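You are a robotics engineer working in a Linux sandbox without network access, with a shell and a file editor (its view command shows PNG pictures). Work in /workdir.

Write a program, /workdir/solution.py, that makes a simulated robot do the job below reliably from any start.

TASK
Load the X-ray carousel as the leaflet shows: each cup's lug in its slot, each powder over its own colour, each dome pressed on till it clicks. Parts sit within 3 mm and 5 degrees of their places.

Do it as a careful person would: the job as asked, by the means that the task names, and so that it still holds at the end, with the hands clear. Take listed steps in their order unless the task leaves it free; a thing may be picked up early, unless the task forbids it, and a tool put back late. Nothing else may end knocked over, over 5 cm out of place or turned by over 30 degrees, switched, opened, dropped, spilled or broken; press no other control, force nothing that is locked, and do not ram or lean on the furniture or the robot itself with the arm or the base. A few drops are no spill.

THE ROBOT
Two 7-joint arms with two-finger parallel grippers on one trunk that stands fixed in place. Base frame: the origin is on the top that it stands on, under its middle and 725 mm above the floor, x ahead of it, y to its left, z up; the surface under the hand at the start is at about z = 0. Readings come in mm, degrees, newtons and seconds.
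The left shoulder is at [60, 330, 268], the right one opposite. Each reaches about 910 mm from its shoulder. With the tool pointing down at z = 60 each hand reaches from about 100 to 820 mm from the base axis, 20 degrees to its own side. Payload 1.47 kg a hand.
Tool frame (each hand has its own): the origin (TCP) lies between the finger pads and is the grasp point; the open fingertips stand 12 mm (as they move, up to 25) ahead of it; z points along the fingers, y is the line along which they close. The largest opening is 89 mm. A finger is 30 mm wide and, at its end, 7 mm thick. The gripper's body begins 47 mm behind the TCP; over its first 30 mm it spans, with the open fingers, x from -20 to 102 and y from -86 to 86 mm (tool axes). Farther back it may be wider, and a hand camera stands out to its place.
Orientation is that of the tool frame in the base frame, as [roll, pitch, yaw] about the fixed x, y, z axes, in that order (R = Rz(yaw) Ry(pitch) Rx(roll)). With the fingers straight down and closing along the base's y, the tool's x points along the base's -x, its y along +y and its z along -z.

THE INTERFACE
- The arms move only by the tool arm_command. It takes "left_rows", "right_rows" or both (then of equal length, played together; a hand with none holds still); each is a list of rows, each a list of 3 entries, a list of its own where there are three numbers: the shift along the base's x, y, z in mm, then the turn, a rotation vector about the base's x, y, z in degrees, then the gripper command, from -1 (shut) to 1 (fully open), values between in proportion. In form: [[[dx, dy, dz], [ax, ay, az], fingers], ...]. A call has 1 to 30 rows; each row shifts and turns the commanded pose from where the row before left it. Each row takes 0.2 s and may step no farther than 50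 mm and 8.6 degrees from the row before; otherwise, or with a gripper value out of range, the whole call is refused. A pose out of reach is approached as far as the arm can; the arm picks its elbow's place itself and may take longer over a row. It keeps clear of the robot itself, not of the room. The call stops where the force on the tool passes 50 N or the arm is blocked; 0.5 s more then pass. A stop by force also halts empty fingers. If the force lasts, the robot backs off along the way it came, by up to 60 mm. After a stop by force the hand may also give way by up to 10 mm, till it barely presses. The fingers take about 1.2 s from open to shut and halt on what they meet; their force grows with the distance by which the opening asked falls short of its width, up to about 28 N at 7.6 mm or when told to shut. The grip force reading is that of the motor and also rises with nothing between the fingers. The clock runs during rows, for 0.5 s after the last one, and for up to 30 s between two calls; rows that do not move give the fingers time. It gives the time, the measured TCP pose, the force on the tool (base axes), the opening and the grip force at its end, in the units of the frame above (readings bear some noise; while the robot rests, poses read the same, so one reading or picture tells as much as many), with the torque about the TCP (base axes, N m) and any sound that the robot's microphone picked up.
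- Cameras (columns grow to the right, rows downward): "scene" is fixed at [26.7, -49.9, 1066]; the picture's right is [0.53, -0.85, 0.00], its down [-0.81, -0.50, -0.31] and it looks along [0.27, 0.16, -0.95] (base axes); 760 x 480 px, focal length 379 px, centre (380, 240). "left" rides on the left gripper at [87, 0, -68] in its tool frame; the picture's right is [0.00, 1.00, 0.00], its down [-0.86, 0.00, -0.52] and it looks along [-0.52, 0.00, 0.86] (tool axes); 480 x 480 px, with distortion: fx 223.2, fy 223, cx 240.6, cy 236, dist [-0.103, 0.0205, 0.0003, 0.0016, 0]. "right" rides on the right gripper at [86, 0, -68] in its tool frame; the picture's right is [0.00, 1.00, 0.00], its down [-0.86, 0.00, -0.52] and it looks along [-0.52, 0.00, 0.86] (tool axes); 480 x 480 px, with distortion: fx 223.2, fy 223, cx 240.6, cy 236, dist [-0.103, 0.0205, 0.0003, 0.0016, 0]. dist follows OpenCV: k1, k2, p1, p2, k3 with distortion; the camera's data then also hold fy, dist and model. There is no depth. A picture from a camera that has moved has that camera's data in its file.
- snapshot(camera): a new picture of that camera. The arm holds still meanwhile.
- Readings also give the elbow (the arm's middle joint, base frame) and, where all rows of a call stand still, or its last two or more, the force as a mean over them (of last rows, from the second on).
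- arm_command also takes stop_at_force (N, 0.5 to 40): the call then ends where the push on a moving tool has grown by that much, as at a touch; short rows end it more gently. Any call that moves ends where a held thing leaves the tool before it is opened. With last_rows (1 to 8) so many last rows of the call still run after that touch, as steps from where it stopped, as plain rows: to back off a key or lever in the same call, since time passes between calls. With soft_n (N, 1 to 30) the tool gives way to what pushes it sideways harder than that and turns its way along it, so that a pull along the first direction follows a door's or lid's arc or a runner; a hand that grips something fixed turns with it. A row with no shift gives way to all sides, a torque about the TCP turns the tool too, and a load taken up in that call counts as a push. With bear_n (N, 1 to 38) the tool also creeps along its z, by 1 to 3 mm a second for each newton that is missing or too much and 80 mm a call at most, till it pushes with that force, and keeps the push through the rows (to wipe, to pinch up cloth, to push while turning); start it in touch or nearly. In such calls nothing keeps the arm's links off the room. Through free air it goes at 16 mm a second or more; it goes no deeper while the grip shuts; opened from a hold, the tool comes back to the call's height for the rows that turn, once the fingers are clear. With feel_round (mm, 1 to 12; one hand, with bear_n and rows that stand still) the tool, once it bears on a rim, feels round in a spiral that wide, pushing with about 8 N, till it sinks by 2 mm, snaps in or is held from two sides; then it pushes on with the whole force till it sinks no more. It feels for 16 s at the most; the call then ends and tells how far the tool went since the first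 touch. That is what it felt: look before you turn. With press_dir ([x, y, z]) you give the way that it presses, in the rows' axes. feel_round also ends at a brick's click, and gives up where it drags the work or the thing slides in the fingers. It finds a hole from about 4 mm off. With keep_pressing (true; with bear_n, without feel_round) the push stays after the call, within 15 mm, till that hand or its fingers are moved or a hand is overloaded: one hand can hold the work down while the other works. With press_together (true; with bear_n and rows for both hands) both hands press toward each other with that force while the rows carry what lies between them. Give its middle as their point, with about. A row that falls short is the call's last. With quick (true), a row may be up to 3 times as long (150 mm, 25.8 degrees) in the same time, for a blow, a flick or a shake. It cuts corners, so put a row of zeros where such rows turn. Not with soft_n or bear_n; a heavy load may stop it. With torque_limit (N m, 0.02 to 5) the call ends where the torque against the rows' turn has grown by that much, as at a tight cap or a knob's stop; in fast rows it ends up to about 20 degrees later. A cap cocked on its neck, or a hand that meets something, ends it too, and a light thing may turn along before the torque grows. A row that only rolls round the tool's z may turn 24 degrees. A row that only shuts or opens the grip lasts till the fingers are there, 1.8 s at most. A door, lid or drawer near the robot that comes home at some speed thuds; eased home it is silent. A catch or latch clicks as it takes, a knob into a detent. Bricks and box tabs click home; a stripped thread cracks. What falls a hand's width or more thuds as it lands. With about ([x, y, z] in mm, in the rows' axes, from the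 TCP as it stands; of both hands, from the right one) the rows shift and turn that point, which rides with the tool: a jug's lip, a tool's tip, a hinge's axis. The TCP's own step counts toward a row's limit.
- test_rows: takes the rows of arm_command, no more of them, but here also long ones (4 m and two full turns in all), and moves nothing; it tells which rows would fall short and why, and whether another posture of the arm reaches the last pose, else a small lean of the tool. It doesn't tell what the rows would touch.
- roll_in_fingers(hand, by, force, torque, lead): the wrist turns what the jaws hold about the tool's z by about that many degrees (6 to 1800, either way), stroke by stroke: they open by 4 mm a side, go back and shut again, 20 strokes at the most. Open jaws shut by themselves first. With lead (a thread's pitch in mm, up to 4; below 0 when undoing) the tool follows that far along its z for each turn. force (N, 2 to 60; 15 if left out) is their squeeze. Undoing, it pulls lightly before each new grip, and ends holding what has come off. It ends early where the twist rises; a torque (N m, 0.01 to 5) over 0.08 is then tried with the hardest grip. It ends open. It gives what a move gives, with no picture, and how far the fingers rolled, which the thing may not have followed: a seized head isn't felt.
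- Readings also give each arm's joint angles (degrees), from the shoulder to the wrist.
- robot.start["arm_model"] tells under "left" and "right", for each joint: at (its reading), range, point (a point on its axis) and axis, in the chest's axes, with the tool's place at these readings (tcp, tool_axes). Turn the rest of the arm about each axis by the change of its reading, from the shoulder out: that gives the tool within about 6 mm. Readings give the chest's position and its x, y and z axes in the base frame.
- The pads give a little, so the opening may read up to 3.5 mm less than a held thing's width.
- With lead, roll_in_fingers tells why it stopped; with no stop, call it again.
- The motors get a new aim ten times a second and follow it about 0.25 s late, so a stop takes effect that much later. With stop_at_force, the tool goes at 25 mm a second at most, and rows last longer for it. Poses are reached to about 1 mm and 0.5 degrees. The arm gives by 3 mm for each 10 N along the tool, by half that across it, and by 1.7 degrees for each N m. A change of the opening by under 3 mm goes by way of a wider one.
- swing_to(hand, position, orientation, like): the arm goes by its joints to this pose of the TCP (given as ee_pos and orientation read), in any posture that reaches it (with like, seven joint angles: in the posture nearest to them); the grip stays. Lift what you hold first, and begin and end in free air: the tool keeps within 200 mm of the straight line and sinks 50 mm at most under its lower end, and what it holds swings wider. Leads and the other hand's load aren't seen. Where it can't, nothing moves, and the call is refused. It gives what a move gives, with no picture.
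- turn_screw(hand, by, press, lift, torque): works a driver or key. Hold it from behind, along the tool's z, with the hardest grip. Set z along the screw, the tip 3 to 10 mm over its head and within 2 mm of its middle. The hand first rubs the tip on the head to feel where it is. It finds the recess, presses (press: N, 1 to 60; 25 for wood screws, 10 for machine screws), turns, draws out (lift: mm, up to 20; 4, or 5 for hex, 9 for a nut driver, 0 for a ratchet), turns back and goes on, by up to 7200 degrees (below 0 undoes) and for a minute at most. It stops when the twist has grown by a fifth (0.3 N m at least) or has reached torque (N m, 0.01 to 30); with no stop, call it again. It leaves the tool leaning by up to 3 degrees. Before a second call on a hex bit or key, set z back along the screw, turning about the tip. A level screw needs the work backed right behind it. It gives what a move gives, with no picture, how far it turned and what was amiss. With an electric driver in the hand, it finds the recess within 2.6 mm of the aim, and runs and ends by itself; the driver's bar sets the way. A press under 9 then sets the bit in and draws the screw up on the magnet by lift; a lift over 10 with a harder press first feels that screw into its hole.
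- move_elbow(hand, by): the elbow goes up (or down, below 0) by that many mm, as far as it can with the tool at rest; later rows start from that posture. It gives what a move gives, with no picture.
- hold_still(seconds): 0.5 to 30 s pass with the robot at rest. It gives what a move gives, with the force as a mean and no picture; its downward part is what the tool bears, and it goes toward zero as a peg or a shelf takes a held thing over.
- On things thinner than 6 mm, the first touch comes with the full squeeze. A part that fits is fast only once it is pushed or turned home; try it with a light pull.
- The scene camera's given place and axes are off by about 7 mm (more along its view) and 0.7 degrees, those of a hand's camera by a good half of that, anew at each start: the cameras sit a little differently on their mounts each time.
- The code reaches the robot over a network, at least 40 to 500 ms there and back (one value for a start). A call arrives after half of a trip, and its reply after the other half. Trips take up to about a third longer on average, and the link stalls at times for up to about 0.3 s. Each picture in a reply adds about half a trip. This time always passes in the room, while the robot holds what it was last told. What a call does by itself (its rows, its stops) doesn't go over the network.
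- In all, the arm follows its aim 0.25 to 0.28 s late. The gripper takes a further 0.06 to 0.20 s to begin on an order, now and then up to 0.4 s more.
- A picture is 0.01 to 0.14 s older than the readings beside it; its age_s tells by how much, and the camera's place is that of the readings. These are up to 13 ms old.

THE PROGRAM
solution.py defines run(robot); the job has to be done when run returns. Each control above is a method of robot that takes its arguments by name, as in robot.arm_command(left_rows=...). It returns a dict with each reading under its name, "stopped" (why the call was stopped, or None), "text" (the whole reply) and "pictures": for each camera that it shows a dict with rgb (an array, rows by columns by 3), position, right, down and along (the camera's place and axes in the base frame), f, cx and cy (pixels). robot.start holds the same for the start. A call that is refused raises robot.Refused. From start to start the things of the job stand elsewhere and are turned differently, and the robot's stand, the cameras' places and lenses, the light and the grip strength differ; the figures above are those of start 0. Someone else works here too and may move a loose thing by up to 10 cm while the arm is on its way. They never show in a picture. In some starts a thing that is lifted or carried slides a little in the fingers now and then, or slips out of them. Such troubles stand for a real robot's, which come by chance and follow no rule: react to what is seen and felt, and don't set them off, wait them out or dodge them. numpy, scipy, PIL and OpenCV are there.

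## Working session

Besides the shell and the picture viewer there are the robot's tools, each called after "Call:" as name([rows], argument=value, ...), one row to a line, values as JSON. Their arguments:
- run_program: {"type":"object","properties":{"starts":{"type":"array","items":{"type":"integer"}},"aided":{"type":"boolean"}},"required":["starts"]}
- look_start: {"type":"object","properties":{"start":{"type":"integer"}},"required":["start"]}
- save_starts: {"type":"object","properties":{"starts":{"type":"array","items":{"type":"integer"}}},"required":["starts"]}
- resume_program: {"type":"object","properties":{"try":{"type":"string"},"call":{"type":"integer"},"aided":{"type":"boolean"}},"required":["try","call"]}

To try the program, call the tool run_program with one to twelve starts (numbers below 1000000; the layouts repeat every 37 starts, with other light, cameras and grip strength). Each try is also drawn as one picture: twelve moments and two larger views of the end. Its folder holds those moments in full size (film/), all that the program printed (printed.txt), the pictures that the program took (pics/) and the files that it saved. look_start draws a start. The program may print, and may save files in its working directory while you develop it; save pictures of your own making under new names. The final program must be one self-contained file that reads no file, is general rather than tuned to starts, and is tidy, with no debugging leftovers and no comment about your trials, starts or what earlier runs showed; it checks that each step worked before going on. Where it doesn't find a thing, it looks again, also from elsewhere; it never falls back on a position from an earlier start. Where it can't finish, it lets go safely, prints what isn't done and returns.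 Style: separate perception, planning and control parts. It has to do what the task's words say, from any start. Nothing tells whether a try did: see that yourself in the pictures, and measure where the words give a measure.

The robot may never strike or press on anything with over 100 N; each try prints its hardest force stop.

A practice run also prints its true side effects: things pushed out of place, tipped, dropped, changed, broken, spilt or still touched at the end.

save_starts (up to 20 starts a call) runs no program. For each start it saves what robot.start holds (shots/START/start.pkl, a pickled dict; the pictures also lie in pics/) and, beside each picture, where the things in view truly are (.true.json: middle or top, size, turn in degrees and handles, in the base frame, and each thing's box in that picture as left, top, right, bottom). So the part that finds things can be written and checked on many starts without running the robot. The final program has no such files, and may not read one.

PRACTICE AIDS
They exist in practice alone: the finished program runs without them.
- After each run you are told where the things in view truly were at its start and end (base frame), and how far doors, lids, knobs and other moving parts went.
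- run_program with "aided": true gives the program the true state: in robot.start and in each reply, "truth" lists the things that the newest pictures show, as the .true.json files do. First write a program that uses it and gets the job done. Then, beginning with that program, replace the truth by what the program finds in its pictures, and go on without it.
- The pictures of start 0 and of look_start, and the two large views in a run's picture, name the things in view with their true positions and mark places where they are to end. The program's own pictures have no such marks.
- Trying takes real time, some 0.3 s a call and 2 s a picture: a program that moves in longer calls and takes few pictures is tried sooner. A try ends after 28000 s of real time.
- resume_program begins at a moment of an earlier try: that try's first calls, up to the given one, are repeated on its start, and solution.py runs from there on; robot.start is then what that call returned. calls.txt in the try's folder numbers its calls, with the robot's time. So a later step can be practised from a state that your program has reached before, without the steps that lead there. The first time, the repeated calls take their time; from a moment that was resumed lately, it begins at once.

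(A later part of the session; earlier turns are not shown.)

```bash
cd /workdir && ls && wc -l src/*.py && cat src/1_*.py src/2_*.py
```

```text
__pycache__
dev
m.png
m2.png
pics
runs
shots
solution.py
src
src_v1
start0
  215 src/1_geometry.py
  363 src/2_view.py
  240 src/3_find.py
  189 src/4_watch.py
  216 src/5_plan.py
  158 src/6_choose.py
  112 src/7_control.py
  355 src/8_job.py
 1848 total
"""Load the X-ray carousel in the leaflet's order: four cups, four powders, four domes.

The file has five parts: geometry (sizes and frames), perception (pictures to poses),
planning (poses to grasps and paths), control (paths to robot calls) and the job.
Lengths are in mm, angles in degrees and forces in newtons.
"""
from contextlib import suppress
from copy import copy
from dataclasses import dataclass, field
from typing import NamedTuple

import cv2
import numpy as np
from scipy.ndimage import gaussian_filter1d, maximum_filter
from scipy.sparse.csgraph import dijkstra
from scipy.spatial.transform import Rotation

# ======================================================================================
# Geometry
# ======================================================================================


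class Shape(NamedTuple):
    """One kind of part. Its frame lies in the middle of its foot; a cup's lug is on +x."""
    name: str
    radius: float
    height: float
    wall: float     # height of the straight wall by which it is gripped
    seat: float     # height of its foot over the bench when it is in place
    depth: float    # how far it slides into or over its mate
    free: float     # height over its foot that the fingertips must leave free


CUP = Shape("cup", radius=22, height=22, wall=16, seat=12, depth=6, free=7.8)
POWDER = Shape("powder", radius=15, height=14, wall=13, seat=29, depth=5, free=6.6)
DOME = Shape("dome", radius=22, height=25, wall=10, seat=28, depth=6, free=2.2)
STACK = (CUP, POWDER, DOME)
CLUTTER_TOP = 26.0      # no part on the bench stands higher

LUG_END, LUG_HALF_WIDTH, LUG_TOP = 30.0, 3.0, 6.0
PLATE_RADIUS, PLATE_TOP, KNOB_RADIUS, KNOB_TOP = 88.0, 12.0, 11.0, 38.0
RING_CIRCLE, RING_INNER, RING_OUTER, RING_TOP = 53.0, 23.0, 29.0, 18.0
STATIONS = {"red": 0.0, "blue": 90.0, "yellow": 180.0, "green": 270.0}
LEAFLET_HALF_WIDTH, LEAFLET_LENGTH, LEAFLET_SLOPE = 210.0, 298.0, 62.0

HANDS = ("left", "right")
OTHER = {"left": "right", "right": "left"}
SHOULDER = {"left": np.array([60.0, 330.0, 268.0]), "right": np.array([60.0, -330.0, 268.0])}
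ARM_LENGTH, WRIST_OFFSET, WRIST_BACK = 649.0, 76.0, 247.0
MAST = np.array([[0.0, 0.0, 115.0], [-200.0, 0.0, 850.0]])
MAST_PLATE = np.array([[-108.0, -30.0, 95.0], [82.0, 30.0, 120.0]])
MAST_FOOT_RADIUS, MAST_FOOT_TOP, FLANGE_RADIUS, FLANGE_TOP = 47.0, 95.0, 64.0, 12.0
FULL_GAP, FINGER_HALF_WIDTH = 89.0, 15.0
UP = np.array([0.0, 0.0, 1.0])
BENCH_CELLS = np.array([[x, y, 0.0] for x in range(-100, 901, 25) for y in range(-900, 901, 25)])


class Setback(Exception):
    """A step did not work; the job takes stock and tries again."""


def wrap(angle):
    return (angle + 180.0) % 360.0 - 180.0


def length(vectors):
    return np.linalg.norm(vectors, axis=-1)


def unit(vectors):
    return vectors / np.maximum(length(vectors), 1e-9)[..., None]


def heading(vectors):
    return np.degrees(np.arctan2(vectors[..., 1], vectors[..., 0]))


def direction(angles):
    radians = np.radians(angles)
    return np.stack([np.cos(radians), np.sin(radians), np.zeros_like(radians)], -1)


def frame(position=(0, 0, 0), turn=(0, 0, 0)):
    """Poses (4 x 4) from positions and rotation vectors; both may be arrays."""
    position, turn = np.broadcast_arrays(np.asarray(position, float), np.asarray(turn, float))
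    pose = np.tile(np.eye(4), position.shape[:-1] + (1, 1))
    matrices = Rotation.from_rotvec(np.radians(turn.reshape(-1, 3))).as_matrix()
    pose[..., :3, :3] = matrices.reshape(turn.shape[:-1] + (3, 3))
    pose[..., :3, 3] = position
    return pose


def upright(position=(0, 0, 0), yaw=0.0):
    return frame(position, np.multiply.outer(yaw, UP))


def origin(pose):
    return pose[..., :3, 3]


def yaw_of(pose):
    return heading(pose[..., :3, 0])


def tilt_of(pose):
    return np.degrees(np.arccos(np.clip(pose[..., 2, 2], -1, 1)))


def turn_between(start, end):
    return Rotation.from_matrix(end[:3, :3] @ start[:3, :3].T).as_rotvec(degrees=True)


def between(start, end, shares):
    """Poses at these shares of the straight way from one pose to another."""
    shift, turn = origin(end) - origin(start), turn_between(start, end)
    shares = np.asarray(shares)[..., None]
    return frame(origin(start) + shares * shift, shares * turn) @ frame(-origin(start)) @ start


def raised(pose, height):
    return frame(height * UP) @ pose


def apply(pose, points):
    """Points (n x 3) carried by one pose or by an array of poses."""
    return points @ np.swapaxes(pose[..., :3, :3], -1, -2) + pose[..., None, :3, 3]


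def circle(radius, z, step=15.0):
    return radius * direction(np.arange(0.0, 360.0, step)) + z * UP


def cylinder(radius, foot, top):
    return np.vstack([circle(radius, foot), circle(radius, top)])


def lattice(*axes):
    return np.stack(np.meshgrid(*axes, indexing="ij"), -1).reshape(-1, len(axes)).astype(float)


def leaflet_point(across, up):
    """Points of the printed sheet. The leaflet's frame is mid foot edge, with y to the back."""
    slope = np.radians(LEAFLET_SLOPE)
    return np.stack(np.broadcast_arrays(across, up * np.cos(slope), up * np.sin(slope)), -1)


def station_frame(colour, z=0.0):
    """A station in the carousel's frame; its x runs out through the slot."""
    return upright(yaw=STATIONS[colour]) @ frame([RING_CIRCLE, 0, z])


def fingertip(gap):
    """How far the fingertips stand ahead of the TCP at this opening."""
    return np.interp(gap, [0, 30, 44, 60, 75, FULL_GAP], [24.8, 24.7, 23.5, 21.1, 17.3, 12.3])


class Posture(NamedTuple):
    """One arm as it was last read."""
    tool: np.ndarray
    elbow: np.ndarray
    joints: np.ndarray
    gap: float


@dataclass(eq=False)
class Part:
    """A loose part as it was last seen."""
    shape: Shape
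    pose: np.ndarray
    colour: str = ""
    lug_seen: bool = False
    score: float = 0.0
    error: float = 0.0      # how far off its place may be
    failures: int = 0

    def __str__(self):
        return f"{self.colour} {self.shape.name}".strip()

    @property
    def standing(self):
        """Whether it stands on the bench, rather than lies on something."""
        return origin(self.pose)[2] < 0.5


@dataclass
class World:
    """All that is known about the bench."""
    leaflet: np.ndarray = None
    carousel: np.ndarray = None
    parts: list = field(default_factory=list)
    places: list = field(default_factory=list)      # where parts have stood: open bench for certain
    loaded: dict = field(default_factory=lambda: dict.fromkeys(STATIONS, 0))
    doubt: np.ndarray = field(default_factory=lambda: np.ones(len(BENCH_CELLS)))    # may a part hide here

    def seat(self, colour, shape):
        return self.carousel @ station_frame(colour, shape.seat)

    def stack_top(self, colour):
        return max([RING_TOP] + [shape.seat + shape.height for shape in STACK[:self.loaded[colour]]])

    def stations_for(self, shape, colour=""):
        """The stations that take such a part next."""
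        return [station for station, count in self.loaded.items()
                if count == STACK.index(shape) and colour in ("", station)]

    def station_capped_by(self, part):
        """The station, if any, on whose cup a loose dome sits squarely."""
        return next((station for station in self.stations_for(DOME) if part.shape is DOME and tilt_of(part.pose) < 7
                     and length(origin(part.pose) - origin(self.seat(station, DOME))) < 3), None)

    def suspect(self, point):
        """Note that a part probably lies near this point."""
        self.doubt += 20 * np.exp(-(length((BENCH_CELLS - point)[:, :2]) / 90) ** 2)


# ======================================================================================
# Perception
# ======================================================================================

GREY = np.array([0.3, 0.45, 0.25])
HUES = {"red": 3.0, "yellow": 46.0, "green": 135.0, "blue": 217.0}
CHROMA = {"red": np.array([1.0, -0.5, -0.5]), "yellow": np.array([0.5, 0.5, -1.0]),
          "green": np.array([-0.7, 1.0, -0.3]), "blue": np.array([-1.0, 0.0, 1.0])}


def read(image, pixels):
    """Interpolated values of an image at pixel places; zero outside it."""
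    flat = np.clip(pixels, -9, 9999).astype(np.float32).reshape(-1, pixels.shape[-2], 2)
    return cv2.remap(image, flat, None, cv2.INTER_LINEAR).reshape(pixels.shape[:-1] + image.shape[2:])


class View:
    """A white-balanced picture with its camera's pose and the error that this pose may cause.

    Two masks tell which pixels may show a loose part (clear) and which may show its foot (bench).
    """

    def __init__(self, picture, pose, error=0.0):
        self.pose, self.error = pose, error
        self.focal = np.array([picture["f"], picture.get("fy", picture["f"])])
        self.centre = np.array([picture["cx"], picture["cy"]])
        self.distortion = np.asarray(picture.get("dist", np.zeros(5)), float)
        rgb = picture["rgb"].astype(np.float32)
        some = rgb[::4, ::4].reshape(-1, 3) + 1
        some = some[some.sum(1) >= np.median(some.sum(1))]
        cast = np.median(some / some.mean(1, keepdims=True), 0)
        self.rgb = rgb / np.clip(cast, 0.75, 1.3)
        self.grey = (self.rgb @ GREY).astype(np.float32)
        self.clear, self.bench = np.ones((2, *self.grey.shape), np.float32)

    def __copy__(self):
        twin = object.__new__(View)
        vars(twin).update(vars(self), clear=self.clear.copy(), bench=self.bench.copy())
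        return twin

    def pixels(self, points):
        """Pixel places of points that are given in the camera's frame."""
        k1, k2, p1, p2, k3 = self.distortion
        depth = np.maximum(points[..., 2], 0.15 * length(points))
        x, y = points[..., 0] / depth, points[..., 1] / depth
        r2 = x * x + y * y
        gain = 1 + r2 * (k1 + r2 * (k2 + r2 * k3)) + 99 * (points[..., 2] <= 0)
        return self.centre + self.focal * np.stack(
            [x * gain + 2 * p1 * x * y + p2 * (r2 + 2 * x * x),
             y * gain + 2 * p2 * x * y + p1 * (r2 + 2 * y * y)], -1)

    def project(self, points):
        return self.pixels((points - origin(self.pose)) @ self.pose[:3, :3])

    def on_plane(self, pixels, z):
        """Where the rays of these pixels meet the level plane at height z."""
        flat = ((np.reshape(pixels, (-1, 1, 2)) - self.centre) / self.focal).astype(float)
        flat = cv2.undistortPoints(flat, np.eye(3), self.distortion)[:, 0]
        rays = np.c_[flat, np.ones(len(flat))] @ self.pose[:3, :3].T
        eye = origin(self.pose)
        return eye + rays * ((z - eye[2]) / np.minimum(rays[:, 2:], -0.01))

    def scale(self, points):
        """Pixels to the mm at these points."""
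        return self.focal[0] / length(points - origin(self.pose))

    def error_at(self, point):
        """How far off a place measured in this view may be."""
        return self.error + 1.5 / self.scale(point) ** 2

    def shows(self, points):
        return read(self.clear, self.project(points)) > 0.99

    def shows_bench(self, points):
        return read(self.bench, self.project(points)) > 0.99

    def blot(self, points, *masks):
        ahead = points[(points - origin(self.pose)) @ self.pose[:3, 2] > 1]
        for mask in masks * (len(ahead) > 2):
            corners = np.clip(self.project(ahead), -9999, 9999).round().astype(np.int32)
            cv2.fillConvexPoly(mask, cv2.convexHull(corners), 0)

    def hide(self, points):
        """Mask a convex body."""
        self.blot(points, self.clear, self.bench)

    def hide_standing(self, points):
        """Mask a convex body before whose foot a part may stand."""
        self.blot(points, self.bench)
        if points[:, 2].max() > CLUTTER_TOP:
            self.hide(np.maximum(points, [-np.inf, -np.inf, CLUTTER_TOP]))

    def hide_rod(self, start, end, radius):
        ball = radius * unit(lattice(*[[-1, -0.4, 0.4, 1]] * 3))
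        knots = np.linspace(start, end, 5)
        for one, other in zip(knots, knots[1:]):
            self.hide(np.vstack([one + ball, other + ball]))

    def colour_map(self, colour):
        """How surely (0 to 1) each pixel has this colour."""
        hue, saturation, value = cv2.split(cv2.cvtColor(self.rgb, cv2.COLOR_RGB2HSV))
        vivid = np.clip((saturation * value / (value + 15) - 0.15) / 0.12, 0, 1)
        return (vivid * np.clip((26 - np.abs(wrap(hue - HUES[colour]))) / 8, 0, 1)).astype(np.float32)

    def edge_field(self, faint):
        """The slope of lightness at each pixel, scaled to length 1 where it is well over faint."""
        smooth = cv2.GaussianBlur(np.log(self.grey + 25), (0, 0), 0.7)
        slope = np.dstack([cv2.Sobel(smooth, cv2.CV_32F, dx, 1 - dx) / 8 for dx in (1, 0)])
        power = (slope * slope).sum(2)
        return slope * (self.clear / np.sqrt(power + 6 * float(np.median(power)) + faint ** 2))[..., None]


def camera_pose(picture):
    pose = frame(picture["position"])
    axes = np.array([picture["right"], picture["down"], picture["along"]]).T
    pose[:3, :3] = Rotation.from_matrix(axes).as_matrix()
    return pose


def hide_gripper(view, tool, gap, margin):
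    """Mask the hand that carries the camera."""
    tip, half = fingertip(gap), FINGER_HALF_WIDTH + margin
    for side in (-1, 1):
        inner = gap / 2 - margin / 2
        view.hide(apply(tool, np.vstack([
            lattice([-half, half], [side * inner, side * (gap / 2 + 7 + margin)], [tip + margin]),
            lattice([-half, half], [side * inner, side * (gap / 2 + 16 + margin)], [tip - 44])])))
        view.hide(apply(tool, np.vstack([
            lattice([-half, half], [side * inner, side * (gap / 2 + 26 + margin)], [tip - 42 + margin]),
            lattice([-half, half], [side * (gap / 2 + 4), side * (gap / 2 + 50)], [-66])])))
    view.hide(apply(tool, lattice([10, 35 + margin], np.linspace(-90, 90, 13), [-53 + margin, -80])))


def hide_stand(view):
    """Mask the mast and the arms' columns."""
    view.hide_standing(cylinder(MAST_FOOT_RADIUS + 4, 0, MAST_FOOT_TOP))
    view.hide(lattice(*(MAST_PLATE + [[-4], [4]]).T))
    view.hide_rod(*MAST, 22)
    for shoulder in SHOULDER.values():
        foot = shoulder * [1, 1, 0]
        view.hide_standing(foot + cylinder(FLANGE_RADIUS + 3, 0, FLANGE_TOP))
        view.hide_standing(foot + cylinder(50, 0, 80))
        view.hide(foot + lattice([-105, 0], [-30, 30], [0, 60]))
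        view.hide_rod(foot + 80 * UP, shoulder, 52)


def hide_arm(view, hand, elbow, tool):
    wrist, palm, camera = apply(tool, np.array([[0, 0, -WRIST_BACK], [0, 0, -45], [92, 0, -78]]))
    view.hide_rod(SHOULDER[hand], elbow, 85)
    view.hide_rod(elbow, wrist, 80)
    view.hide_rod(wrist, palm, 68)
    view.hide_rod(palm, camera, 26)


def hide_leaflet(view, leaflet):
    across, up = lattice(np.linspace(-1, 1, 9) * (LEAFLET_HALF_WIDTH + 10),
                         np.linspace(-8, LEAFLET_LENGTH + 10, 7)).T
    view.hide_standing(apply(leaflet, leaflet_point(across, up) - [0, 6, 0]))


def hide_part(view, shape, pose, margin):
    view.hide(apply(pose, cylinder(shape.radius + margin, -margin, shape.height)))
    if shape is CUP:
        half = LUG_HALF_WIDTH + margin
        view.hide(apply(pose, lattice([0, LUG_END + margin], [-half, half], [-margin, LUG_TOP])))


# ---- Outlines of the things, and fitting them to the edges in a picture -----------------

class Edges(NamedTuple):
    """Points on edges. Across a signed edge, rgb @ channel grows in the direction outward."""
    points: np.ndarray
    tangents: np.ndarray
    outward: np.ndarray
    channel: np.ndarray
    signed: np.ndarray


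def edge(points, tangents, outward, channel=None):
    """An edge from its points; without a channel it may be light to dark or dark to light."""
    columns = np.broadcast_arrays(points, tangents, outward, GREY if channel is None else channel)
    return Edges(*columns, np.full(len(points), channel is not None))


def join(edges):
    return Edges(*map(np.concatenate, zip(*edges)))


def rim(eye, radius, z, facing=(-1, 1), channel=None, angles=None, centre=np.zeros(3)):
    """The stretch of a level circle whose outer side faces the eye, in plan, by a cosine in this range."""
    outward = direction(np.arange(0, 360, 10.0) if angles is None else angles)
    points = centre + radius * outward + z * UP
    cosine = (unit((eye - points) * [1, 1, 0]) * outward).sum(1)
    keep = (cosine.clip(-1, 1) >= facing[0]) & (cosine.clip(-1, 1) <= facing[1])
    return edge(points[keep], np.cross(UP, outward[keep]), outward[keep], channel)


def lug_outline(eye, lifted=False):
    """The lug's skyline; aloft, where the ground may be as black, only so much as has the cup behind it."""
    low, high = np.array([[CUP.radius, -LUG_HALF_WIDTH, 0], [LUG_END, LUG_HALF_WIDTH, LUG_TOP]])
    middle, half, axes = (low + high) / 2, (high - low) / 2, np.eye(3)
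    edges = []
    for along in range(3):
        for first, second in lattice([-1, 1], [-1, 1]):
            faces = first * axes[along - 1], second * axes[along - 2]
            centre = middle + half * sum(faces)
            if (faces[0] @ (eye - centre) > 0) != (faces[1] @ (eye - centre) > 0):
                points = centre + np.outer(np.linspace(-0.6, 0.6, 6), half * axes[along])
                backed = length((points + (points - eye) * points[:, 2:] / eye[2])[:, :2]) < CUP.radius
                keep = ~behind_cup(points, eye) & (backed | (not lifted))
                edges.append(edge(points[keep], axes[along], sum(faces), GREY))
    return join(edges)


def behind_cup(points, eye):
    """Whether the cup's body hides these points of its own frame from the eye."""
    rays = eye - points
    reach = (CUP.wall - points[..., 2]) / np.maximum(rays[..., 2], 1)
    nearest = -(points * rays)[..., :2].sum(-1) / np.maximum(length(rays[..., :2]) ** 2, 1)
    passing = points + rays * np.clip(nearest, 0, reach)[..., None]
    return length(passing[..., :2]) < CUP.radius - 0.3


def glass_outline(eye):
    """The skyline of a dome's glass, which is half an ellipsoid."""
    centre, size = 10.0 * UP, np.array([20.0, 20.0, 14.6])
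    sight = (eye - centre) / size
    distance, sight = length(sight), unit(sight)
    side = unit(np.cross(UP, sight + [1e-6, 0, 0]))
    around = circle(1, 0, 10.0)[:, :2] @ [side, np.cross(sight, side)]
    points = sight / distance + np.sqrt(1 - distance ** -2) * around
    keep = points[:, 2] > 0.15
    return edge(centre + size * points[keep], size * np.cross(sight, around[keep]), around[keep])


def cup_outline(eye, lifted=False):
    """The edges of a cup that do not move with the light: its lug, its flanks and, aloft, its skyline."""
    edges = [lug_outline(eye, lifted), rim(eye, 22.0, 16.0, (-0.35, 0.35)), rim(eye, 16.0, 21.6, (-0.35, 0.35), GREY)]
    return join(edges + lifted * [rim(eye, 22.0, 0.3, (0.15, 1)), rim(eye, 17.5, 20.8, (-1, -0.35))])


def part_outline(shape, eye, colour=""):
    """The round edges of a part that show from the eye, all in the part's frame."""
    if shape is CUP:
        edges = [rim(eye, 22.0, 0.3, (0.15, 1)), rim(eye, 22.0, 16.0, (-0.35, 1)),
                 rim(eye, 17.8, 20.5, (0.35, 1), -GREY), rim(eye, 16.0, 21.0, (-1, 0.35), GREY),
                 rim(eye, 14.6, 17.0, (-1, 0), -GREY)]
    elif shape is POWDER:
        gain, loss = (CHROMA[colour], -CHROMA[colour]) if colour else (None, None)
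        edges = [rim(eye, 12.85, 13.4, channel=loss), rim(eye, 15.0, 11.4, (0.2, 1), gain),
                 rim(eye, 15.0, 5.4, (0.2, 1), loss), rim(eye, 14.6, 12.2, (-1, 0))]
    else:
        edges = [rim(eye, 21.8, 0.2, (0.05, 1), GREY), rim(eye, 21.6, 9.4, (-1, 0), GREY),
                 rim(eye, 20.0, 10.0, (0.1, 1), -GREY), glass_outline(eye)]
    return join(edges)


def carousel_outline(eye):
    edges = [rim(eye, PLATE_RADIUS, 10.3, (-1, 0), GREY, np.arange(0, 360, 5.0))]
    for colour, angle in STATIONS.items():
        ring = {"angles": angle + np.arange(20, 341, 8.0), "centre": RING_CIRCLE * direction(angle)}
        edges += [rim(eye, RING_OUTER, RING_TOP, (-1, 1), -CHROMA[colour], **ring),
                  rim(eye, RING_INNER, RING_TOP, (0, 1), CHROMA[colour], **ring)]
    return join(edges)


def eye_in(pose, view):
    return origin(np.linalg.inv(pose) @ view.pose)


def trace(view, edges, seen_as):
    """Pixel places and outward normals of edges whose frame has the pose seen_as in the camera."""
    pixels, along, out = (view.pixels(apply(seen_as, edges.points + 0.05 * step))
                          for step in (0, edges.tangents, edges.outward))
    normals = unit((along - pixels)[..., ::-1] * [1, -1])
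    return pixels, normals * np.where(((out - pixels) * normals).sum(-1) < 0, -1, 1)[..., None]


def doubled(vectors):
    """Plane vectors with their angles doubled, so that opposite ones become the same."""
    x, y = vectors[..., 0], vectors[..., 1]
    return np.stack([x * x - y * y, 2 * x * y], -1)


def pose_scores(view, edges, poses):
    """How well (up to 1) the picture's edges follow a colourless outline at each of these poses."""
    def scores(some):
        pixels, normals = trace(view, edges, np.linalg.inv(view.pose) @ some)
        slope = read(edge_field, pixels)
        across = (slope * normals).sum(-1) * edges.channel.sum(1)
        astray = length(slope) ** 2 - across ** 2
        return (across * np.where(edges.signed, np.abs(across), across) - astray).mean(-1)

    edge_field = view.edge_field(faint=0.04)
    return np.concatenate([scores(poses[first:first + 2000]) for first in range(0, len(poses), 2000)])


def best_pose(view, edges, poses):
    return poses[pose_scores(view, edges, poses).argmax()]


def match_edges(view, edges, seen_as, reach):
    """Search across each edge point for the picture's edge; gives points, pixels and normals."""
    pixels, normals = trace(view, edges, seen_as)
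    steps = np.arange(-reach - 2, reach + 2.01, 0.25)
    lines = pixels[:, None] + normals[:, None] * steps[:, None]
    signal = (read(view.rgb, lines) * edges.channel[:, None]).sum(-1)
    slope = 4 * gaussian_filter1d(signal, 2.5, axis=1, order=1)[:, 7:-7]
    slope, steps = np.where(edges.signed[:, None], slope, np.abs(slope)), steps[8:-8]
    before, here, after = slope[:, :-2], slope[:, 1:-1], slope[:, 2:]
    peaks = here * ((here >= before) & (here > after) & (here > 1.0))
    best = np.arange(len(pixels)), (peaks * np.exp(-(steps / reach) ** 2)).argmax(1)
    bend = np.minimum((before - 2 * here + after)[best], -1e-6)
    shift = steps[best[1]] + 0.125 * (before - after)[best] / bend
    shown = read(view.clear, lines[:, 8:-8]).min(1) > 0.99
    found = shown & (peaks[best] > 0)
    return edges.points[found], (pixels + normals * shift[:, None])[found], normals[found], shown.sum()


class Fit(NamedTuple):
    values: np.ndarray
    share: float    # of the outline in sight that lies on an edge, in the worst view
    count: int      # outline points that lie on an edge, in the worst view


def fit_outline(views, outline, seen_as, spread, reaches=(4, 3, 2, 2)):
    """Fit the values for which the poses seen_as(values), one a view, put an outline on its edges.

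    The values start at zero, and spread tells how far from zero each may well be.
    """
    def errors(values):
        return [((view.pixels(apply(pose, points)) - pixels) * normals).sum(1)
                for view, pose, (points, pixels, normals, _) in zip(views, seen_as(values), matches)]

    values, prior = np.zeros(len(spread)), np.diag(np.asarray(spread, float) ** -2)
    for reach in reaches:
        matches = [match_edges(view, outline(origin(np.linalg.inv(pose))), pose, reach)
                   for view, pose in zip(views, seen_as(values))]
        error = np.concatenate(errors(values))
        slopes = np.array([np.concatenate(errors(values + 0.01 * axis)) - error
                           for axis in np.eye(len(values))]) / 0.01
        step = np.zeros(len(values))
        for width in reach * np.array([1, 0.5, 0.25, 0.25]):
            weighted = slopes / (1 + ((error + step @ slopes) / width) ** 2)
            step = -np.linalg.solve(weighted @ slopes.T + prior, weighted @ error + prior @ values)
        values = values + step
    counts = np.array([(np.abs(error) < 0.9).sum() for error in errors(values)])
    return Fit(values, (counts / np.maximum([match[3] for match in matches], 1)).min(), counts.min())


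def fit_pose(view, outline, pose, spread, reaches=(4, 3, 2, 2)):
    """Refine a pose; spread is given for shifts along and turns about its own axes, 0 for none."""
    free = np.flatnonzero(spread)

    def moved(values):
        return pose @ frame(*(values @ np.eye(6)[free]).reshape(2, 3))

    to_camera = np.linalg.inv(view.pose)
    fit = fit_outline([view], outline, lambda values: [to_camera @ moved(values)],
                      np.take(spread, free), reaches)
    return moved(fit.values), fit
```

```bash
cd /workdir && cat src/3_*.py src/4_*.py
```

```text
# ---- The leaflet ------------------------------------------------------------------------

# The leaflet's drawings as ellipses: across, up, half width, half height, darkness.
LEAFLET_DRAWINGS = ((-135, 192, 61, 41, 1.0), (-1, 185, 54, 40, 0.45), (133, 184, 53, 38, 0.45),
                    (-135, 52, 51, 37, 0.4), (0, 68, 61, 41, 0.8), (133, 67, 52, 52, 0.8))


def leaflet_darkness(across, up):
    darkness = 0.35 * ((up > 270) & (across < 40))
    for centre, level, half_width, half_height, dark in LEAFLET_DRAWINGS:
        radius = np.hypot((across - centre) / half_width, (up - level) / half_height)
        darkness = darkness + dark * np.clip((1 - radius) / 0.2 + 0.5, 0, 1)
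    return darkness


def leaflet_match(view, yaw, feet, step):
    """Correlation of the leaflet's print with a view, for a grid of foot points with rows across it."""
    dark = cv2.GaussianBlur(-np.log(view.grey + 15), (0, 0), 0.2 * step)
    layers = np.dstack([view.bench, view.bench * dark, view.bench * dark * dark])
    across = np.arange(-(204 // step), 204 // step + 1) * step
    rows = np.arange(10, 295, max(step, 15))
    plain, printed, squared = 0, 0, 0
    for up in rows:
        seen = read(layers, view.project(feet + apply(upright(yaw=yaw), leaflet_point([0], up))))
        darkness = leaflet_darkness(across, up)[None]
        plain, printed, squared = (
            total + cv2.filter2D(seen.astype(float), -1, darkness ** power, borderType=cv2.BORDER_CONSTANT)
            for power, total in enumerate((plain, printed, squared)))
    count = plain[..., 0] + 1e-3
    covariance = printed[..., 1] - printed[..., 0] * plain[..., 1] / count
    print_spread = squared[..., 0] - printed[..., 0] ** 2 / count + 1
    view_spread = plain[..., 2] - plain[..., 1] ** 2 / count + 0.02 * count
    return covariance / np.sqrt(print_spread * np.abs(view_spread)), count / (len(rows) * len(across))


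def find_leaflet(views):
    """The pose of the leaflet, which faces the robot, or None."""
    def search(centre, yaws, half_width, half_depth, step):
        best = (-1, None)
        across = np.arange(-half_width - 205, half_width + 205, step)
        grid = lattice(np.arange(-half_depth, half_depth, step), across, [0])[:, [1, 0, 2]]
        for yaw in yaws:
            feet = apply(upright(centre, yaw), grid).reshape(-1, len(across), 3)
            matches = (leaflet_match(view, yaw, feet, step) for view in views)
            score = sum(correlation ** 3 * shown for correlation, shown in matches)
            score = score * (np.abs(across) <= half_width)
            if score.max() > best[0]:
                best = score.max(), upright(feet.reshape(-1, 3)[score.argmax()], yaw)
        return best

    _, pose = search([480, 0, 0], np.arange(-156, -23, 6), 520, 260, 13)
    score, pose = search(origin(pose), yaw_of(pose) + np.arange(-5, 5.1, 1.25), 24, 24, 4)
    return pose if score > 0.15 else None


# ---- The carousel -----------------------------------------------------------------------

def spot_carousel(view):
    """A rough pose of the carousel from its four coloured rings, or None."""
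    step = 2.5
    xs, ys = np.arange(-150, 850, step), np.arange(-800, 800, step)
    ground = lattice(xs, ys, [RING_TOP]).reshape(len(xs), len(ys), 3)
    pixels = view.project(ground)
    clear = read(view.bench, pixels)
    radius = length(lattice(*[np.arange(-17, 18) * step] * 2)).reshape(35, 35)
    band = (np.abs(radius - (RING_INNER + RING_OUTER) / 2) < 3).astype(np.float32)
    beside = (np.abs(radius - 39) < 3).astype(np.float32)
    kernel = band / band.sum() - beside / beside.sum()
    pad = int(RING_CIRCLE / step) + 2
    rings = {colour: np.pad(np.sqrt(np.clip(cv2.filter2D(
        read(view.colour_map(colour), pixels) * clear, -1, kernel), 0, 1)), pad) for colour in STATIONS}
    best = (1.5, None)
    for yaw in np.arange(0, 360, 3.0):
        score = 0
        for colour, angle in STATIONS.items():
            i, j, _ = pad + np.round(RING_CIRCLE * direction(yaw + angle) / step).astype(int)
            score = score + rings[colour][i:i + len(xs), j:j + len(ys)]
        if score.max() > best[0]:
            best = score.max(), upright(ground.reshape(-1, 3)[score.argmax()] * [1, 1, 0], yaw)
    return best[1]


def hide_load(view, carousel, world):
    """Mask what stands over the carousel's rings."""
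    view.hide(apply(carousel, cylinder(KNOB_RADIUS + 1, RING_TOP, KNOB_TOP)))
    for colour, count in world.loaded.items():
        for shape in STACK[:count]:
            body = cylinder(shape.radius, max(shape.seat, RING_TOP), shape.seat + shape.wall)
            crown = circle(0.8 * shape.radius, shape.seat + shape.height)
            view.hide(apply(carousel @ station_frame(colour), np.vstack([body, crown])))


def find_carousel(view, world):
    """The carousel's pose in a view, or None. It is sought first where it was last seen."""
    def refine(guess):
        masked = copy(view)
        hide_load(masked, guess, world)
        pose, fit = fit_pose(masked, carousel_outline, guess, (5, 5, 5 if view.error else 0, 0, 0, 5),
                             (6, 4, 3, 2, 2))
        return upright(origin(pose) * [1, 1, 0], yaw_of(pose)) if fit.share > 0.6 and fit.count > 35 else None

    pose = None if world.carousel is None else refine(world.carousel)
    if pose is None and (guess := spot_carousel(view)) is not None:
        pose = refine(guess)
    return pose


def calibrate_camera(views, carousel, world):
    """The correction of a hand camera's mount under which all its views show one carousel.

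    Gives that correction and the carousel's pose, or None where the views do not agree.
    """
    def unpack(values):
        return frame(values[:3], values[3:6]), carousel @ upright([*values[6:8], 0], values[8])

    def seen_as(values):
        correction, pose = unpack(values)
        return [np.linalg.inv(view.pose @ correction) @ pose for view in views]

    for view in views:
        hide_load(view, carousel, world)
    fit = fit_outline(views, carousel_outline, seen_as, (4, 4, 4, 0.5, 0.5, 0.5, 8, 8, 4),
                      (9, 7, 5, 4, 3, 2, 2))
    return unpack(fit.values) if fit.share > 0.7 and fit.count > 40 else None


# ---- The parts --------------------------------------------------------------------------

def find_lug(view, pose):
    """The turn of a cup about its own axis that puts its x on the black lug, or None."""
    angles = np.arange(0, 360, 2.0)
    spots = apply(upright(yaw=angles), lattice(np.arange(22, 34, 1.0), [0], [LUG_TOP - 2]))
    pixels = view.project(apply(pose, spots))
    shown = (read(view.clear, pixels) > 0.99).all(1)
    light = gaussian_filter1d(gaussian_filter1d(read(view.grey, pixels), 1.2, axis=1).min(1), 2, mode="wrap")
    beside = np.minimum(np.roll(light, 10), np.roll(light, -10))
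    contrast = (1 - light / (beside + 1)) * shown
    needed = np.interp(view.scale(origin(pose)), [0.5, 1.0], [0.24, 0.38])
    return angles[contrast.argmax()] if contrast.max() > needed else None


def scan_outline(view, edge_field, shape):
    """Places on the bench where the outline of an upright part fits the picture."""
    tile, pad = 32, 80
    padded = cv2.copyMakeBorder(edge_field, *[pad, pad + tile] * 2, cv2.BORDER_CONSTANT)
    rows, columns = view.grey.shape
    scores = np.zeros((rows + tile, columns + tile), np.float32)
    corners = lattice(range(0, columns, tile), range(0, rows, tile)).astype(int)
    for corner, point in zip(corners, view.on_plane(corners + tile // 2, shape.wall)):
        left, top = corner
        if length(point - [350, 0, 0]) > 1000 or view.scale(point) < 0.3 \
                or not view.clear[top:top + tile, left:left + tile].any():
            continue
        pose = frame(point - shape.wall * UP)
        pixels, normals = trace(view, part_outline(shape, eye_in(pose, view)), np.linalg.inv(view.pose) @ pose)
        starts = corner + pad + np.clip(np.round(pixels - corner - tile // 2), -pad, pad).astype(int)
        total = sum(padded[v:v + tile, u:u + tile] @ weight for (u, v), weight in zip(starts, doubled(normals)))
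        scores[top:top + tile, left:left + tile] = total / len(starts)
    peaks = np.argwhere((scores > 0.25) & (scores == maximum_filter(scores, 7)))
    if not len(peaks):
        return []
    feet = view.on_plane(peaks[np.argsort(-scores[tuple(peaks.T)]), ::-1], shape.wall) - shape.wall * UP
    return feet[view.shows_bench(feet[:, None] + circle(shape.radius, 0)).mean(1) > 0.7][:40]


def tones(view, shape, pose):
    """The colour on top of a part, if any, and whether it has a dome's dark rim and amber glass."""
    def rgb(*circles):
        return read(view.rgb, view.project(apply(pose, np.array([circle(*size) for size in circles])))) + 2

    top = np.median(rgb((4, 15), (9, 15)), (0, 1))
    bench = np.median(rgb((shape.radius + 14, shape.wall / 2)), (0, 1))
    hue, saturation, value = cv2.cvtColor(top[None, None], cv2.COLOR_RGB2HSV)[0, 0]
    colour = min(HUES, key=lambda name: abs(wrap(hue - HUES[name])))
    vivid = saturation * value / (value + 15) > 0.27 and abs(wrap(hue - HUES[colour])) < 25
    lightness = np.percentile((rgb((21, 10), (21.5, 7), (21.5, 3.5)) @ GREY).min(0), 25) / (bench @ GREY)
    amber = np.log(top / bench) @ [1, 0, -1]
    return colour if vivid else "", lightness - 3 * amber < 0.27


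def roundness(view, edge_field, shape, pose):
    """How well (up to 1) the picture's edges follow the least supported third of a part's outline."""
    pixels, normals = trace(view, part_outline(shape, eye_in(pose, view)), np.linalg.inv(view.pose) @ pose)
    scores = (read(edge_field, pixels) * doubled(normals)).sum(-1)
    sectors = (heading(normals) // 60).astype(int) % 6
    return np.sort(np.bincount(sectors, scores, 6) / np.maximum(np.bincount(sectors, None, 6), 1))[:2].mean()


def measure_cup(view, pose):
    """A cup's pose, and whether its lug shows. Its rims are faint and alike, so all places near are tried."""
    shifts = frame(lattice(*[np.arange(-11, 11.1, 0.55)] * 2, [0]))
    pose = best_pose(view, part_outline(CUP, eye_in(pose, view)), pose @ shifts)
    turn = find_lug(view, pose)
    if turn is None:
        return pose @ upright(yaw=heading(-eye_in(pose, view))), False
    pose = pose @ upright(yaw=turn)
    eye, moves = eye_in(pose, view), lattice(*[np.arange(-2.4, 2.5, 0.6)] * 2, [0], np.arange(-9, 9.1, 1.5))
    pose = best_pose(view, join([part_outline(CUP, eye), lug_outline(eye)]), pose @ upright(moves[:, :3], moves[:, 3]))
    return fit_pose(view, cup_outline, pose, (1, 1, 0, 0, 0, 3), (2, 1.5))[0], True


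def measure_standing(view, shape, pose, colour):
    """The exact pose of a part that stands upright about at this pose, and whether a lug shows."""
    if shape is CUP:
        return measure_cup(view, pose)
    return fit_pose(view, lambda eye: part_outline(shape, eye, colour), pose, (2, 2, 0, 0, 0, 0), (3, 2, 1.5))[0], False


def identify(view, edge_field, shape, guess):
    """The part of this shape that stands about at the guessed pose, or None."""
    colour, _ = tones(view, shape, guess)
    if bool(colour) != (shape is POWDER) or roundness(view, edge_field, shape, guess) < 0.05 \
            or view.shows(apply(guess, circle(shape.radius, shape.wall))).mean() < 0.85:
        return None
    pose, lug_seen = measure_standing(view, shape, guess, colour)
    score = max(roundness(view, edge_field, shape, tried) for tried in (guess, pose))
    domed = not colour and any(tones(view, shape, tried)[1] for tried in (guess, pose))
    if score < (0.12 if colour else 0.2) or domed != (shape is DOME):
        return None
    return Part(shape, pose, colour, lug_seen, score, view.error_at(origin(pose)))


def find_parts(view):
    """All parts that stand upright on the bench in the clear part of a view."""
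    def distinct(part, other):
        middles = np.array([origin(one.pose) + one.shape.height / 2 * UP for one in (part, other)])
        room = part.shape.radius + other.shape.radius
        return length(middles[0] - middles[1]) > room - 6 \
            and length(np.diff(view.project(middles), axis=0))[0] > 0.55 * room * view.scale(middles[0])

    edge_field = doubled(view.edge_field(faint=0.008))
    found = [identify(view, edge_field, shape, frame(point))
             for shape in STACK for point in scan_outline(view, edge_field, shape)]
    parts = []
    for part in sorted(filter(None, found), key=lambda part: (part.shape is CUP, -part.score)):
        if all(distinct(part, other) for other in parts):
            parts.append(part)
    return parts


def measure_held(view, part, pose, way, limits):
    """The pose of a gripped part that may have slid along this way and turned about its own axis, or None."""
    def moved(values):
        return frame(np.multiply.outer(values[..., 0], way)) @ pose @ upright(yaw=values[..., 1])

    def outline(eye):
        return cup_outline(eye, lifted=True) if part.shape is CUP else part_outline(part.shape, eye, part.colour)

    eye, to_camera = eye_in(pose, view), np.linalg.inv(view.pose)
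    lug_shows = part.shape is CUP and abs(heading(eye)) < 80
    moves = lattice(np.arange(*limits, 0.5), np.arange(-24, 25, 1.5) if lug_shows else [0])
    edges = join([part_outline(part.shape, eye)] + 2 * lug_shows * [lug_outline(eye, lifted=True)])
    start = moves[(pose_scores(view, edges, moved(moves)) - np.abs(moves) @ [0.005, 0.002]).argmax()]
    fit = fit_outline([view], outline, lambda values: [to_camera @ moved(start + values)],
                      (1.0, 3.0 if lug_shows else 0.01), (2, 2))
    return moved(start + fit.values) if fit.share > 0.3 else None


# ---- Parts that lie on other things ------------------------------------------------------

# The height of each thing's top against the distance from its axis.
PROFILES = {"cup": ([0, 15.9, 16, 18, 18.1, 22], [17, 17, 22, 22, 16, 16]),
            "powder": ([0, 15], [14, 14]),
            "dome": ([0, 8, 14, 18, 20, 22], [24.6, 23.4, 20.4, 16.4, 10, 10]),
            "ring": ([0, RING_INNER - 0.1, RING_INNER, RING_OUTER], [0, 0, RING_TOP, RING_TOP]),
            "plate": ([0, KNOB_RADIUS, KNOB_RADIUS + 0.1, PLATE_RADIUS], [KNOB_TOP, KNOB_TOP, PLATE_TOP, PLATE_TOP])}


def relief(world, points):
    """How high the known things stand at these points of the bench."""
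    things = [("plate", world.carousel), *((part.shape.name, part.pose) for part in world.parts if part.standing)]
    for station, count in world.loaded.items():
        things += [("ring", world.carousel @ station_frame(station)),
                   *((shape.name, world.seat(station, shape)) for shape in STACK[:count])]
    heights = np.zeros(len(points), np.float32)
    for name, pose in things:
        top = origin(pose)[2] + np.interp(length((points - origin(pose))[:, :2]), *PROFILES[name], right=-99)
        np.maximum(heights, top, out=heights)
    return heights


def lying_poses(world, shape, centre, reach):
    """For each mm of a square, the pose in which a part would lie on whatever is under it."""
    rim_size, size = int(shape.radius), 2 * reach + 1
    span = np.arange(-reach - rim_size, reach + rim_size + 1)
    ground = relief(world, centre + lattice(span, span, [0])).reshape(len(span), len(span))
    sole = [circle(shape.radius - 0.4, 0, 7.5)] + [circle(shape.radius * share, 0, 30.0) for share in (0.4, 0.75)]
    sole = (np.vstack(sole) if shape is not DOME else np.vstack([sole[0], circle(19, 0)])).round().astype(int)
    turns = lattice(*[np.arange(-36, 37, 3)] * 2, [0])
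    turns = turns[length(turns) <= 36]
    lowest, best = np.full((size, size), np.inf), np.zeros((size, size), int)
    for index, normal in enumerate(frame(turn=turns)[:, :3, 2]):
        drops = (sole @ normal / normal[2]).astype(np.float32)
        heights = np.max([ground[i:i + size, j:j + size] + drop for (i, j, _), drop in zip(sole + rim_size, drops)], 0)
        best[heights < lowest] = index
        lowest = np.minimum(lowest, heights)
    places = centre * [1, 1, 0] + lattice(*[span[rim_size:-rim_size]] * 2, [0]) + lowest.reshape(-1, 1) * UP
    return frame(places, turns[best.ravel()])[lowest.ravel() > 1]


def find_lying(views, world, part, centre, reach):
    """The pose near centre in which the views best show this part lying on something, and how well."""
    def scores(poses):
        total = 0
        for view in views:
            eye = origin(view.pose) - origin(poses).mean(0)
            total = total + pose_scores(view, part_outline(part.shape, eye), poses)
            if part.colour:
                tops = view.project(apply(poses, np.vstack([circle(radius, 14, 45.0) for radius in (4, 10)])))
                total = total + 0.5 * (read(view.colour_map(part.colour), tops).mean(1) - 0.6)
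        return total / len(views)

    poses = lying_poses(world, part.shape, centre, reach)
    _, patches = np.unique((origin(poses) - centre + 20)[:, :2] // 40, axis=0, return_inverse=True)
    found = []
    for patch in np.unique(patches):
        some = poses[patches.ravel() == patch]
        found.append(max(zip(scores(some), some), key=lambda pair: pair[0]))
    best = (0.0, None)
    for score, pose in sorted(found, key=lambda pair: -pair[0])[:3]:
        for step in (1.0, 1.0, 0.5):
            moves = lattice(*[[-step, 0, step]] * 5, [0])
            some = pose @ frame(moves[:, :3], 2 * moves[:, 3:])
            score, pose = max(zip(scores(some) - 0.002 * length(moves), some), key=lambda pair: pair[0])
        best = max(best, (score, pose), key=lambda pair: pair[0])
    return best[1], best[0]


# ---- Keeping the world up to date ---------------------------------------------------------

def merge_parts(world, view, found):
    """Enter the parts found in a view, and strike those that it plainly shows to be gone."""
    def apart(pair):
        return length(origin(pair[0].pose) - origin(pair[1].pose))

    unmatched, new = list(world.parts), list(found)
    for old, seen in sorted(((old, seen) for old in world.parts for seen in found if str(old) == str(seen)), key=apart):
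        if old in unmatched and seen in new and apart((old, seen)) < 22 + old.error + seen.error:
            unmatched.remove(old)
            new.remove(seen)
            moved = apart((old, seen)) > 1 + old.error + seen.error
            if old.lug_seen and not seen.lug_seen and not moved:
                seen.pose, seen.lug_seen = upright(origin(seen.pose), yaw_of(old.pose)), True
            if moved or seen.error < old.error + 1:
                old.pose, old.lug_seen, old.error = seen.pose, seen.lug_seen, seen.error
            elif seen.lug_seen and not old.lug_seen:
                old.pose, old.lug_seen = upright(origin(old.pose), yaw_of(seen.pose)), True
            old.score = max(old.score, seen.score)
    for old in unmatched:
        around = apply(old.pose, cylinder(old.shape.radius + 5, 0, old.shape.height))
        if not view.error and view.scale(origin(old.pose)) > 0.85 and view.shows_bench(around).all():
            world.parts.remove(old)
            world.suspect(origin(old.pose))
    world.parts += new
    world.places += [origin(part.pose) for part in found if part.score > 0.42 and part.error < 30]


class Cameras:
    """Takes pictures, masks the robot in them, and enters what they show in the world."""

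    def __init__(self, robot, arms, world):
        self.robot, self.arms, self.world = robot, arms, world
        self.mounts = {hand: np.linalg.inv(arms[hand].tool) @ camera_pose(robot.start["pictures"][hand])
                       for hand in HANDS}
        self.calibrated = set()

    def hand_view(self, hand, picture):
        """A hand camera's picture with only its own gripper masked."""
        posture, exact = self.arms[hand], hand in self.calibrated
        view = View(picture, posture.tool @ self.mounts[hand], 0 if exact else 12)
        hide_gripper(view, posture.tool, posture.gap, 2 if exact else 6)
        return view

    def blank_view(self, hand):
        """A view that only serves to tell what the hand's camera can see."""
        return self.hand_view(hand, self.robot.start["pictures"][hand])

    def view(self, camera, picture=None):
        picture = picture or self.robot.snapshot(camera=camera)["pictures"][camera]
        view = self.hand_view(camera, picture) if camera in HANDS else View(picture, camera_pose(picture), 25)
        hide_stand(view)
        for hand in HANDS:
            if hand != camera:
                hide_arm(view, hand, self.arms[hand].elbow, self.arms[hand].tool)
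        if self.world.leaflet is not None:
            hide_leaflet(view, self.world.leaflet)
        return view

    def calibrate(self, hand, views):
        """Correct a hand camera's mount by its views of the carousel; tells whether they agree."""
        result = calibrate_camera(views, self.world.carousel, self.world)
        if result is not None:
            correction, self.world.carousel = result
            self.mounts[hand] = self.mounts[hand] @ correction
            self.calibrated.add(hand)
        return result is not None

    def note_carousel(self, view):
        """Enter the carousel's pose if the view shows it, and tell whether it does."""
        known, pose = self.world.carousel, find_carousel(view, self.world)
        if pose is not None:
            error = view.error_at(origin(pose))
            if known is None or error < 3 or length(origin(pose) - origin(known)) > error:
                self.world.carousel = pose
        return pose is not None

    def note(self, view):
        """Enter all that a view shows of the bench."""
        world, view = self.world, copy(view)
        self.note_carousel(view)
        if world.carousel is not None:
            view.hide_standing(apply(world.carousel, cylinder(PLATE_RADIUS + 1, 0, PLATE_TOP)))
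            hide_load(view, world.carousel, world)
        merge_parts(world, view, [part for part in find_parts(view) if bench_prior(world, origin(part.pose)) > 0.02])
        world.doubt *= 1 - cell_quality(view)


def bench_prior(world, points):
    """How likely (up to 1) parts are to stand at these points: they are set out before the leaflet."""
    across, back, _ = ((points - origin(world.leaflet)) @ world.leaflet[:3, :3]).T
    return np.exp(-(across / 580) ** 4 - ((back + 220) / 320) ** 4)


def cell_quality(view):
    """How likely a view is to reveal a part in each cell of the bench."""
    corners = BENCH_CELLS[:, None] + circle(24, 12, 90.0)
    return view.shows_bench(corners).all(1) * np.interp(view.scale(BENCH_CELLS), [0.3, 0.45, 0.7], [0, 0.7, 0.95])
```

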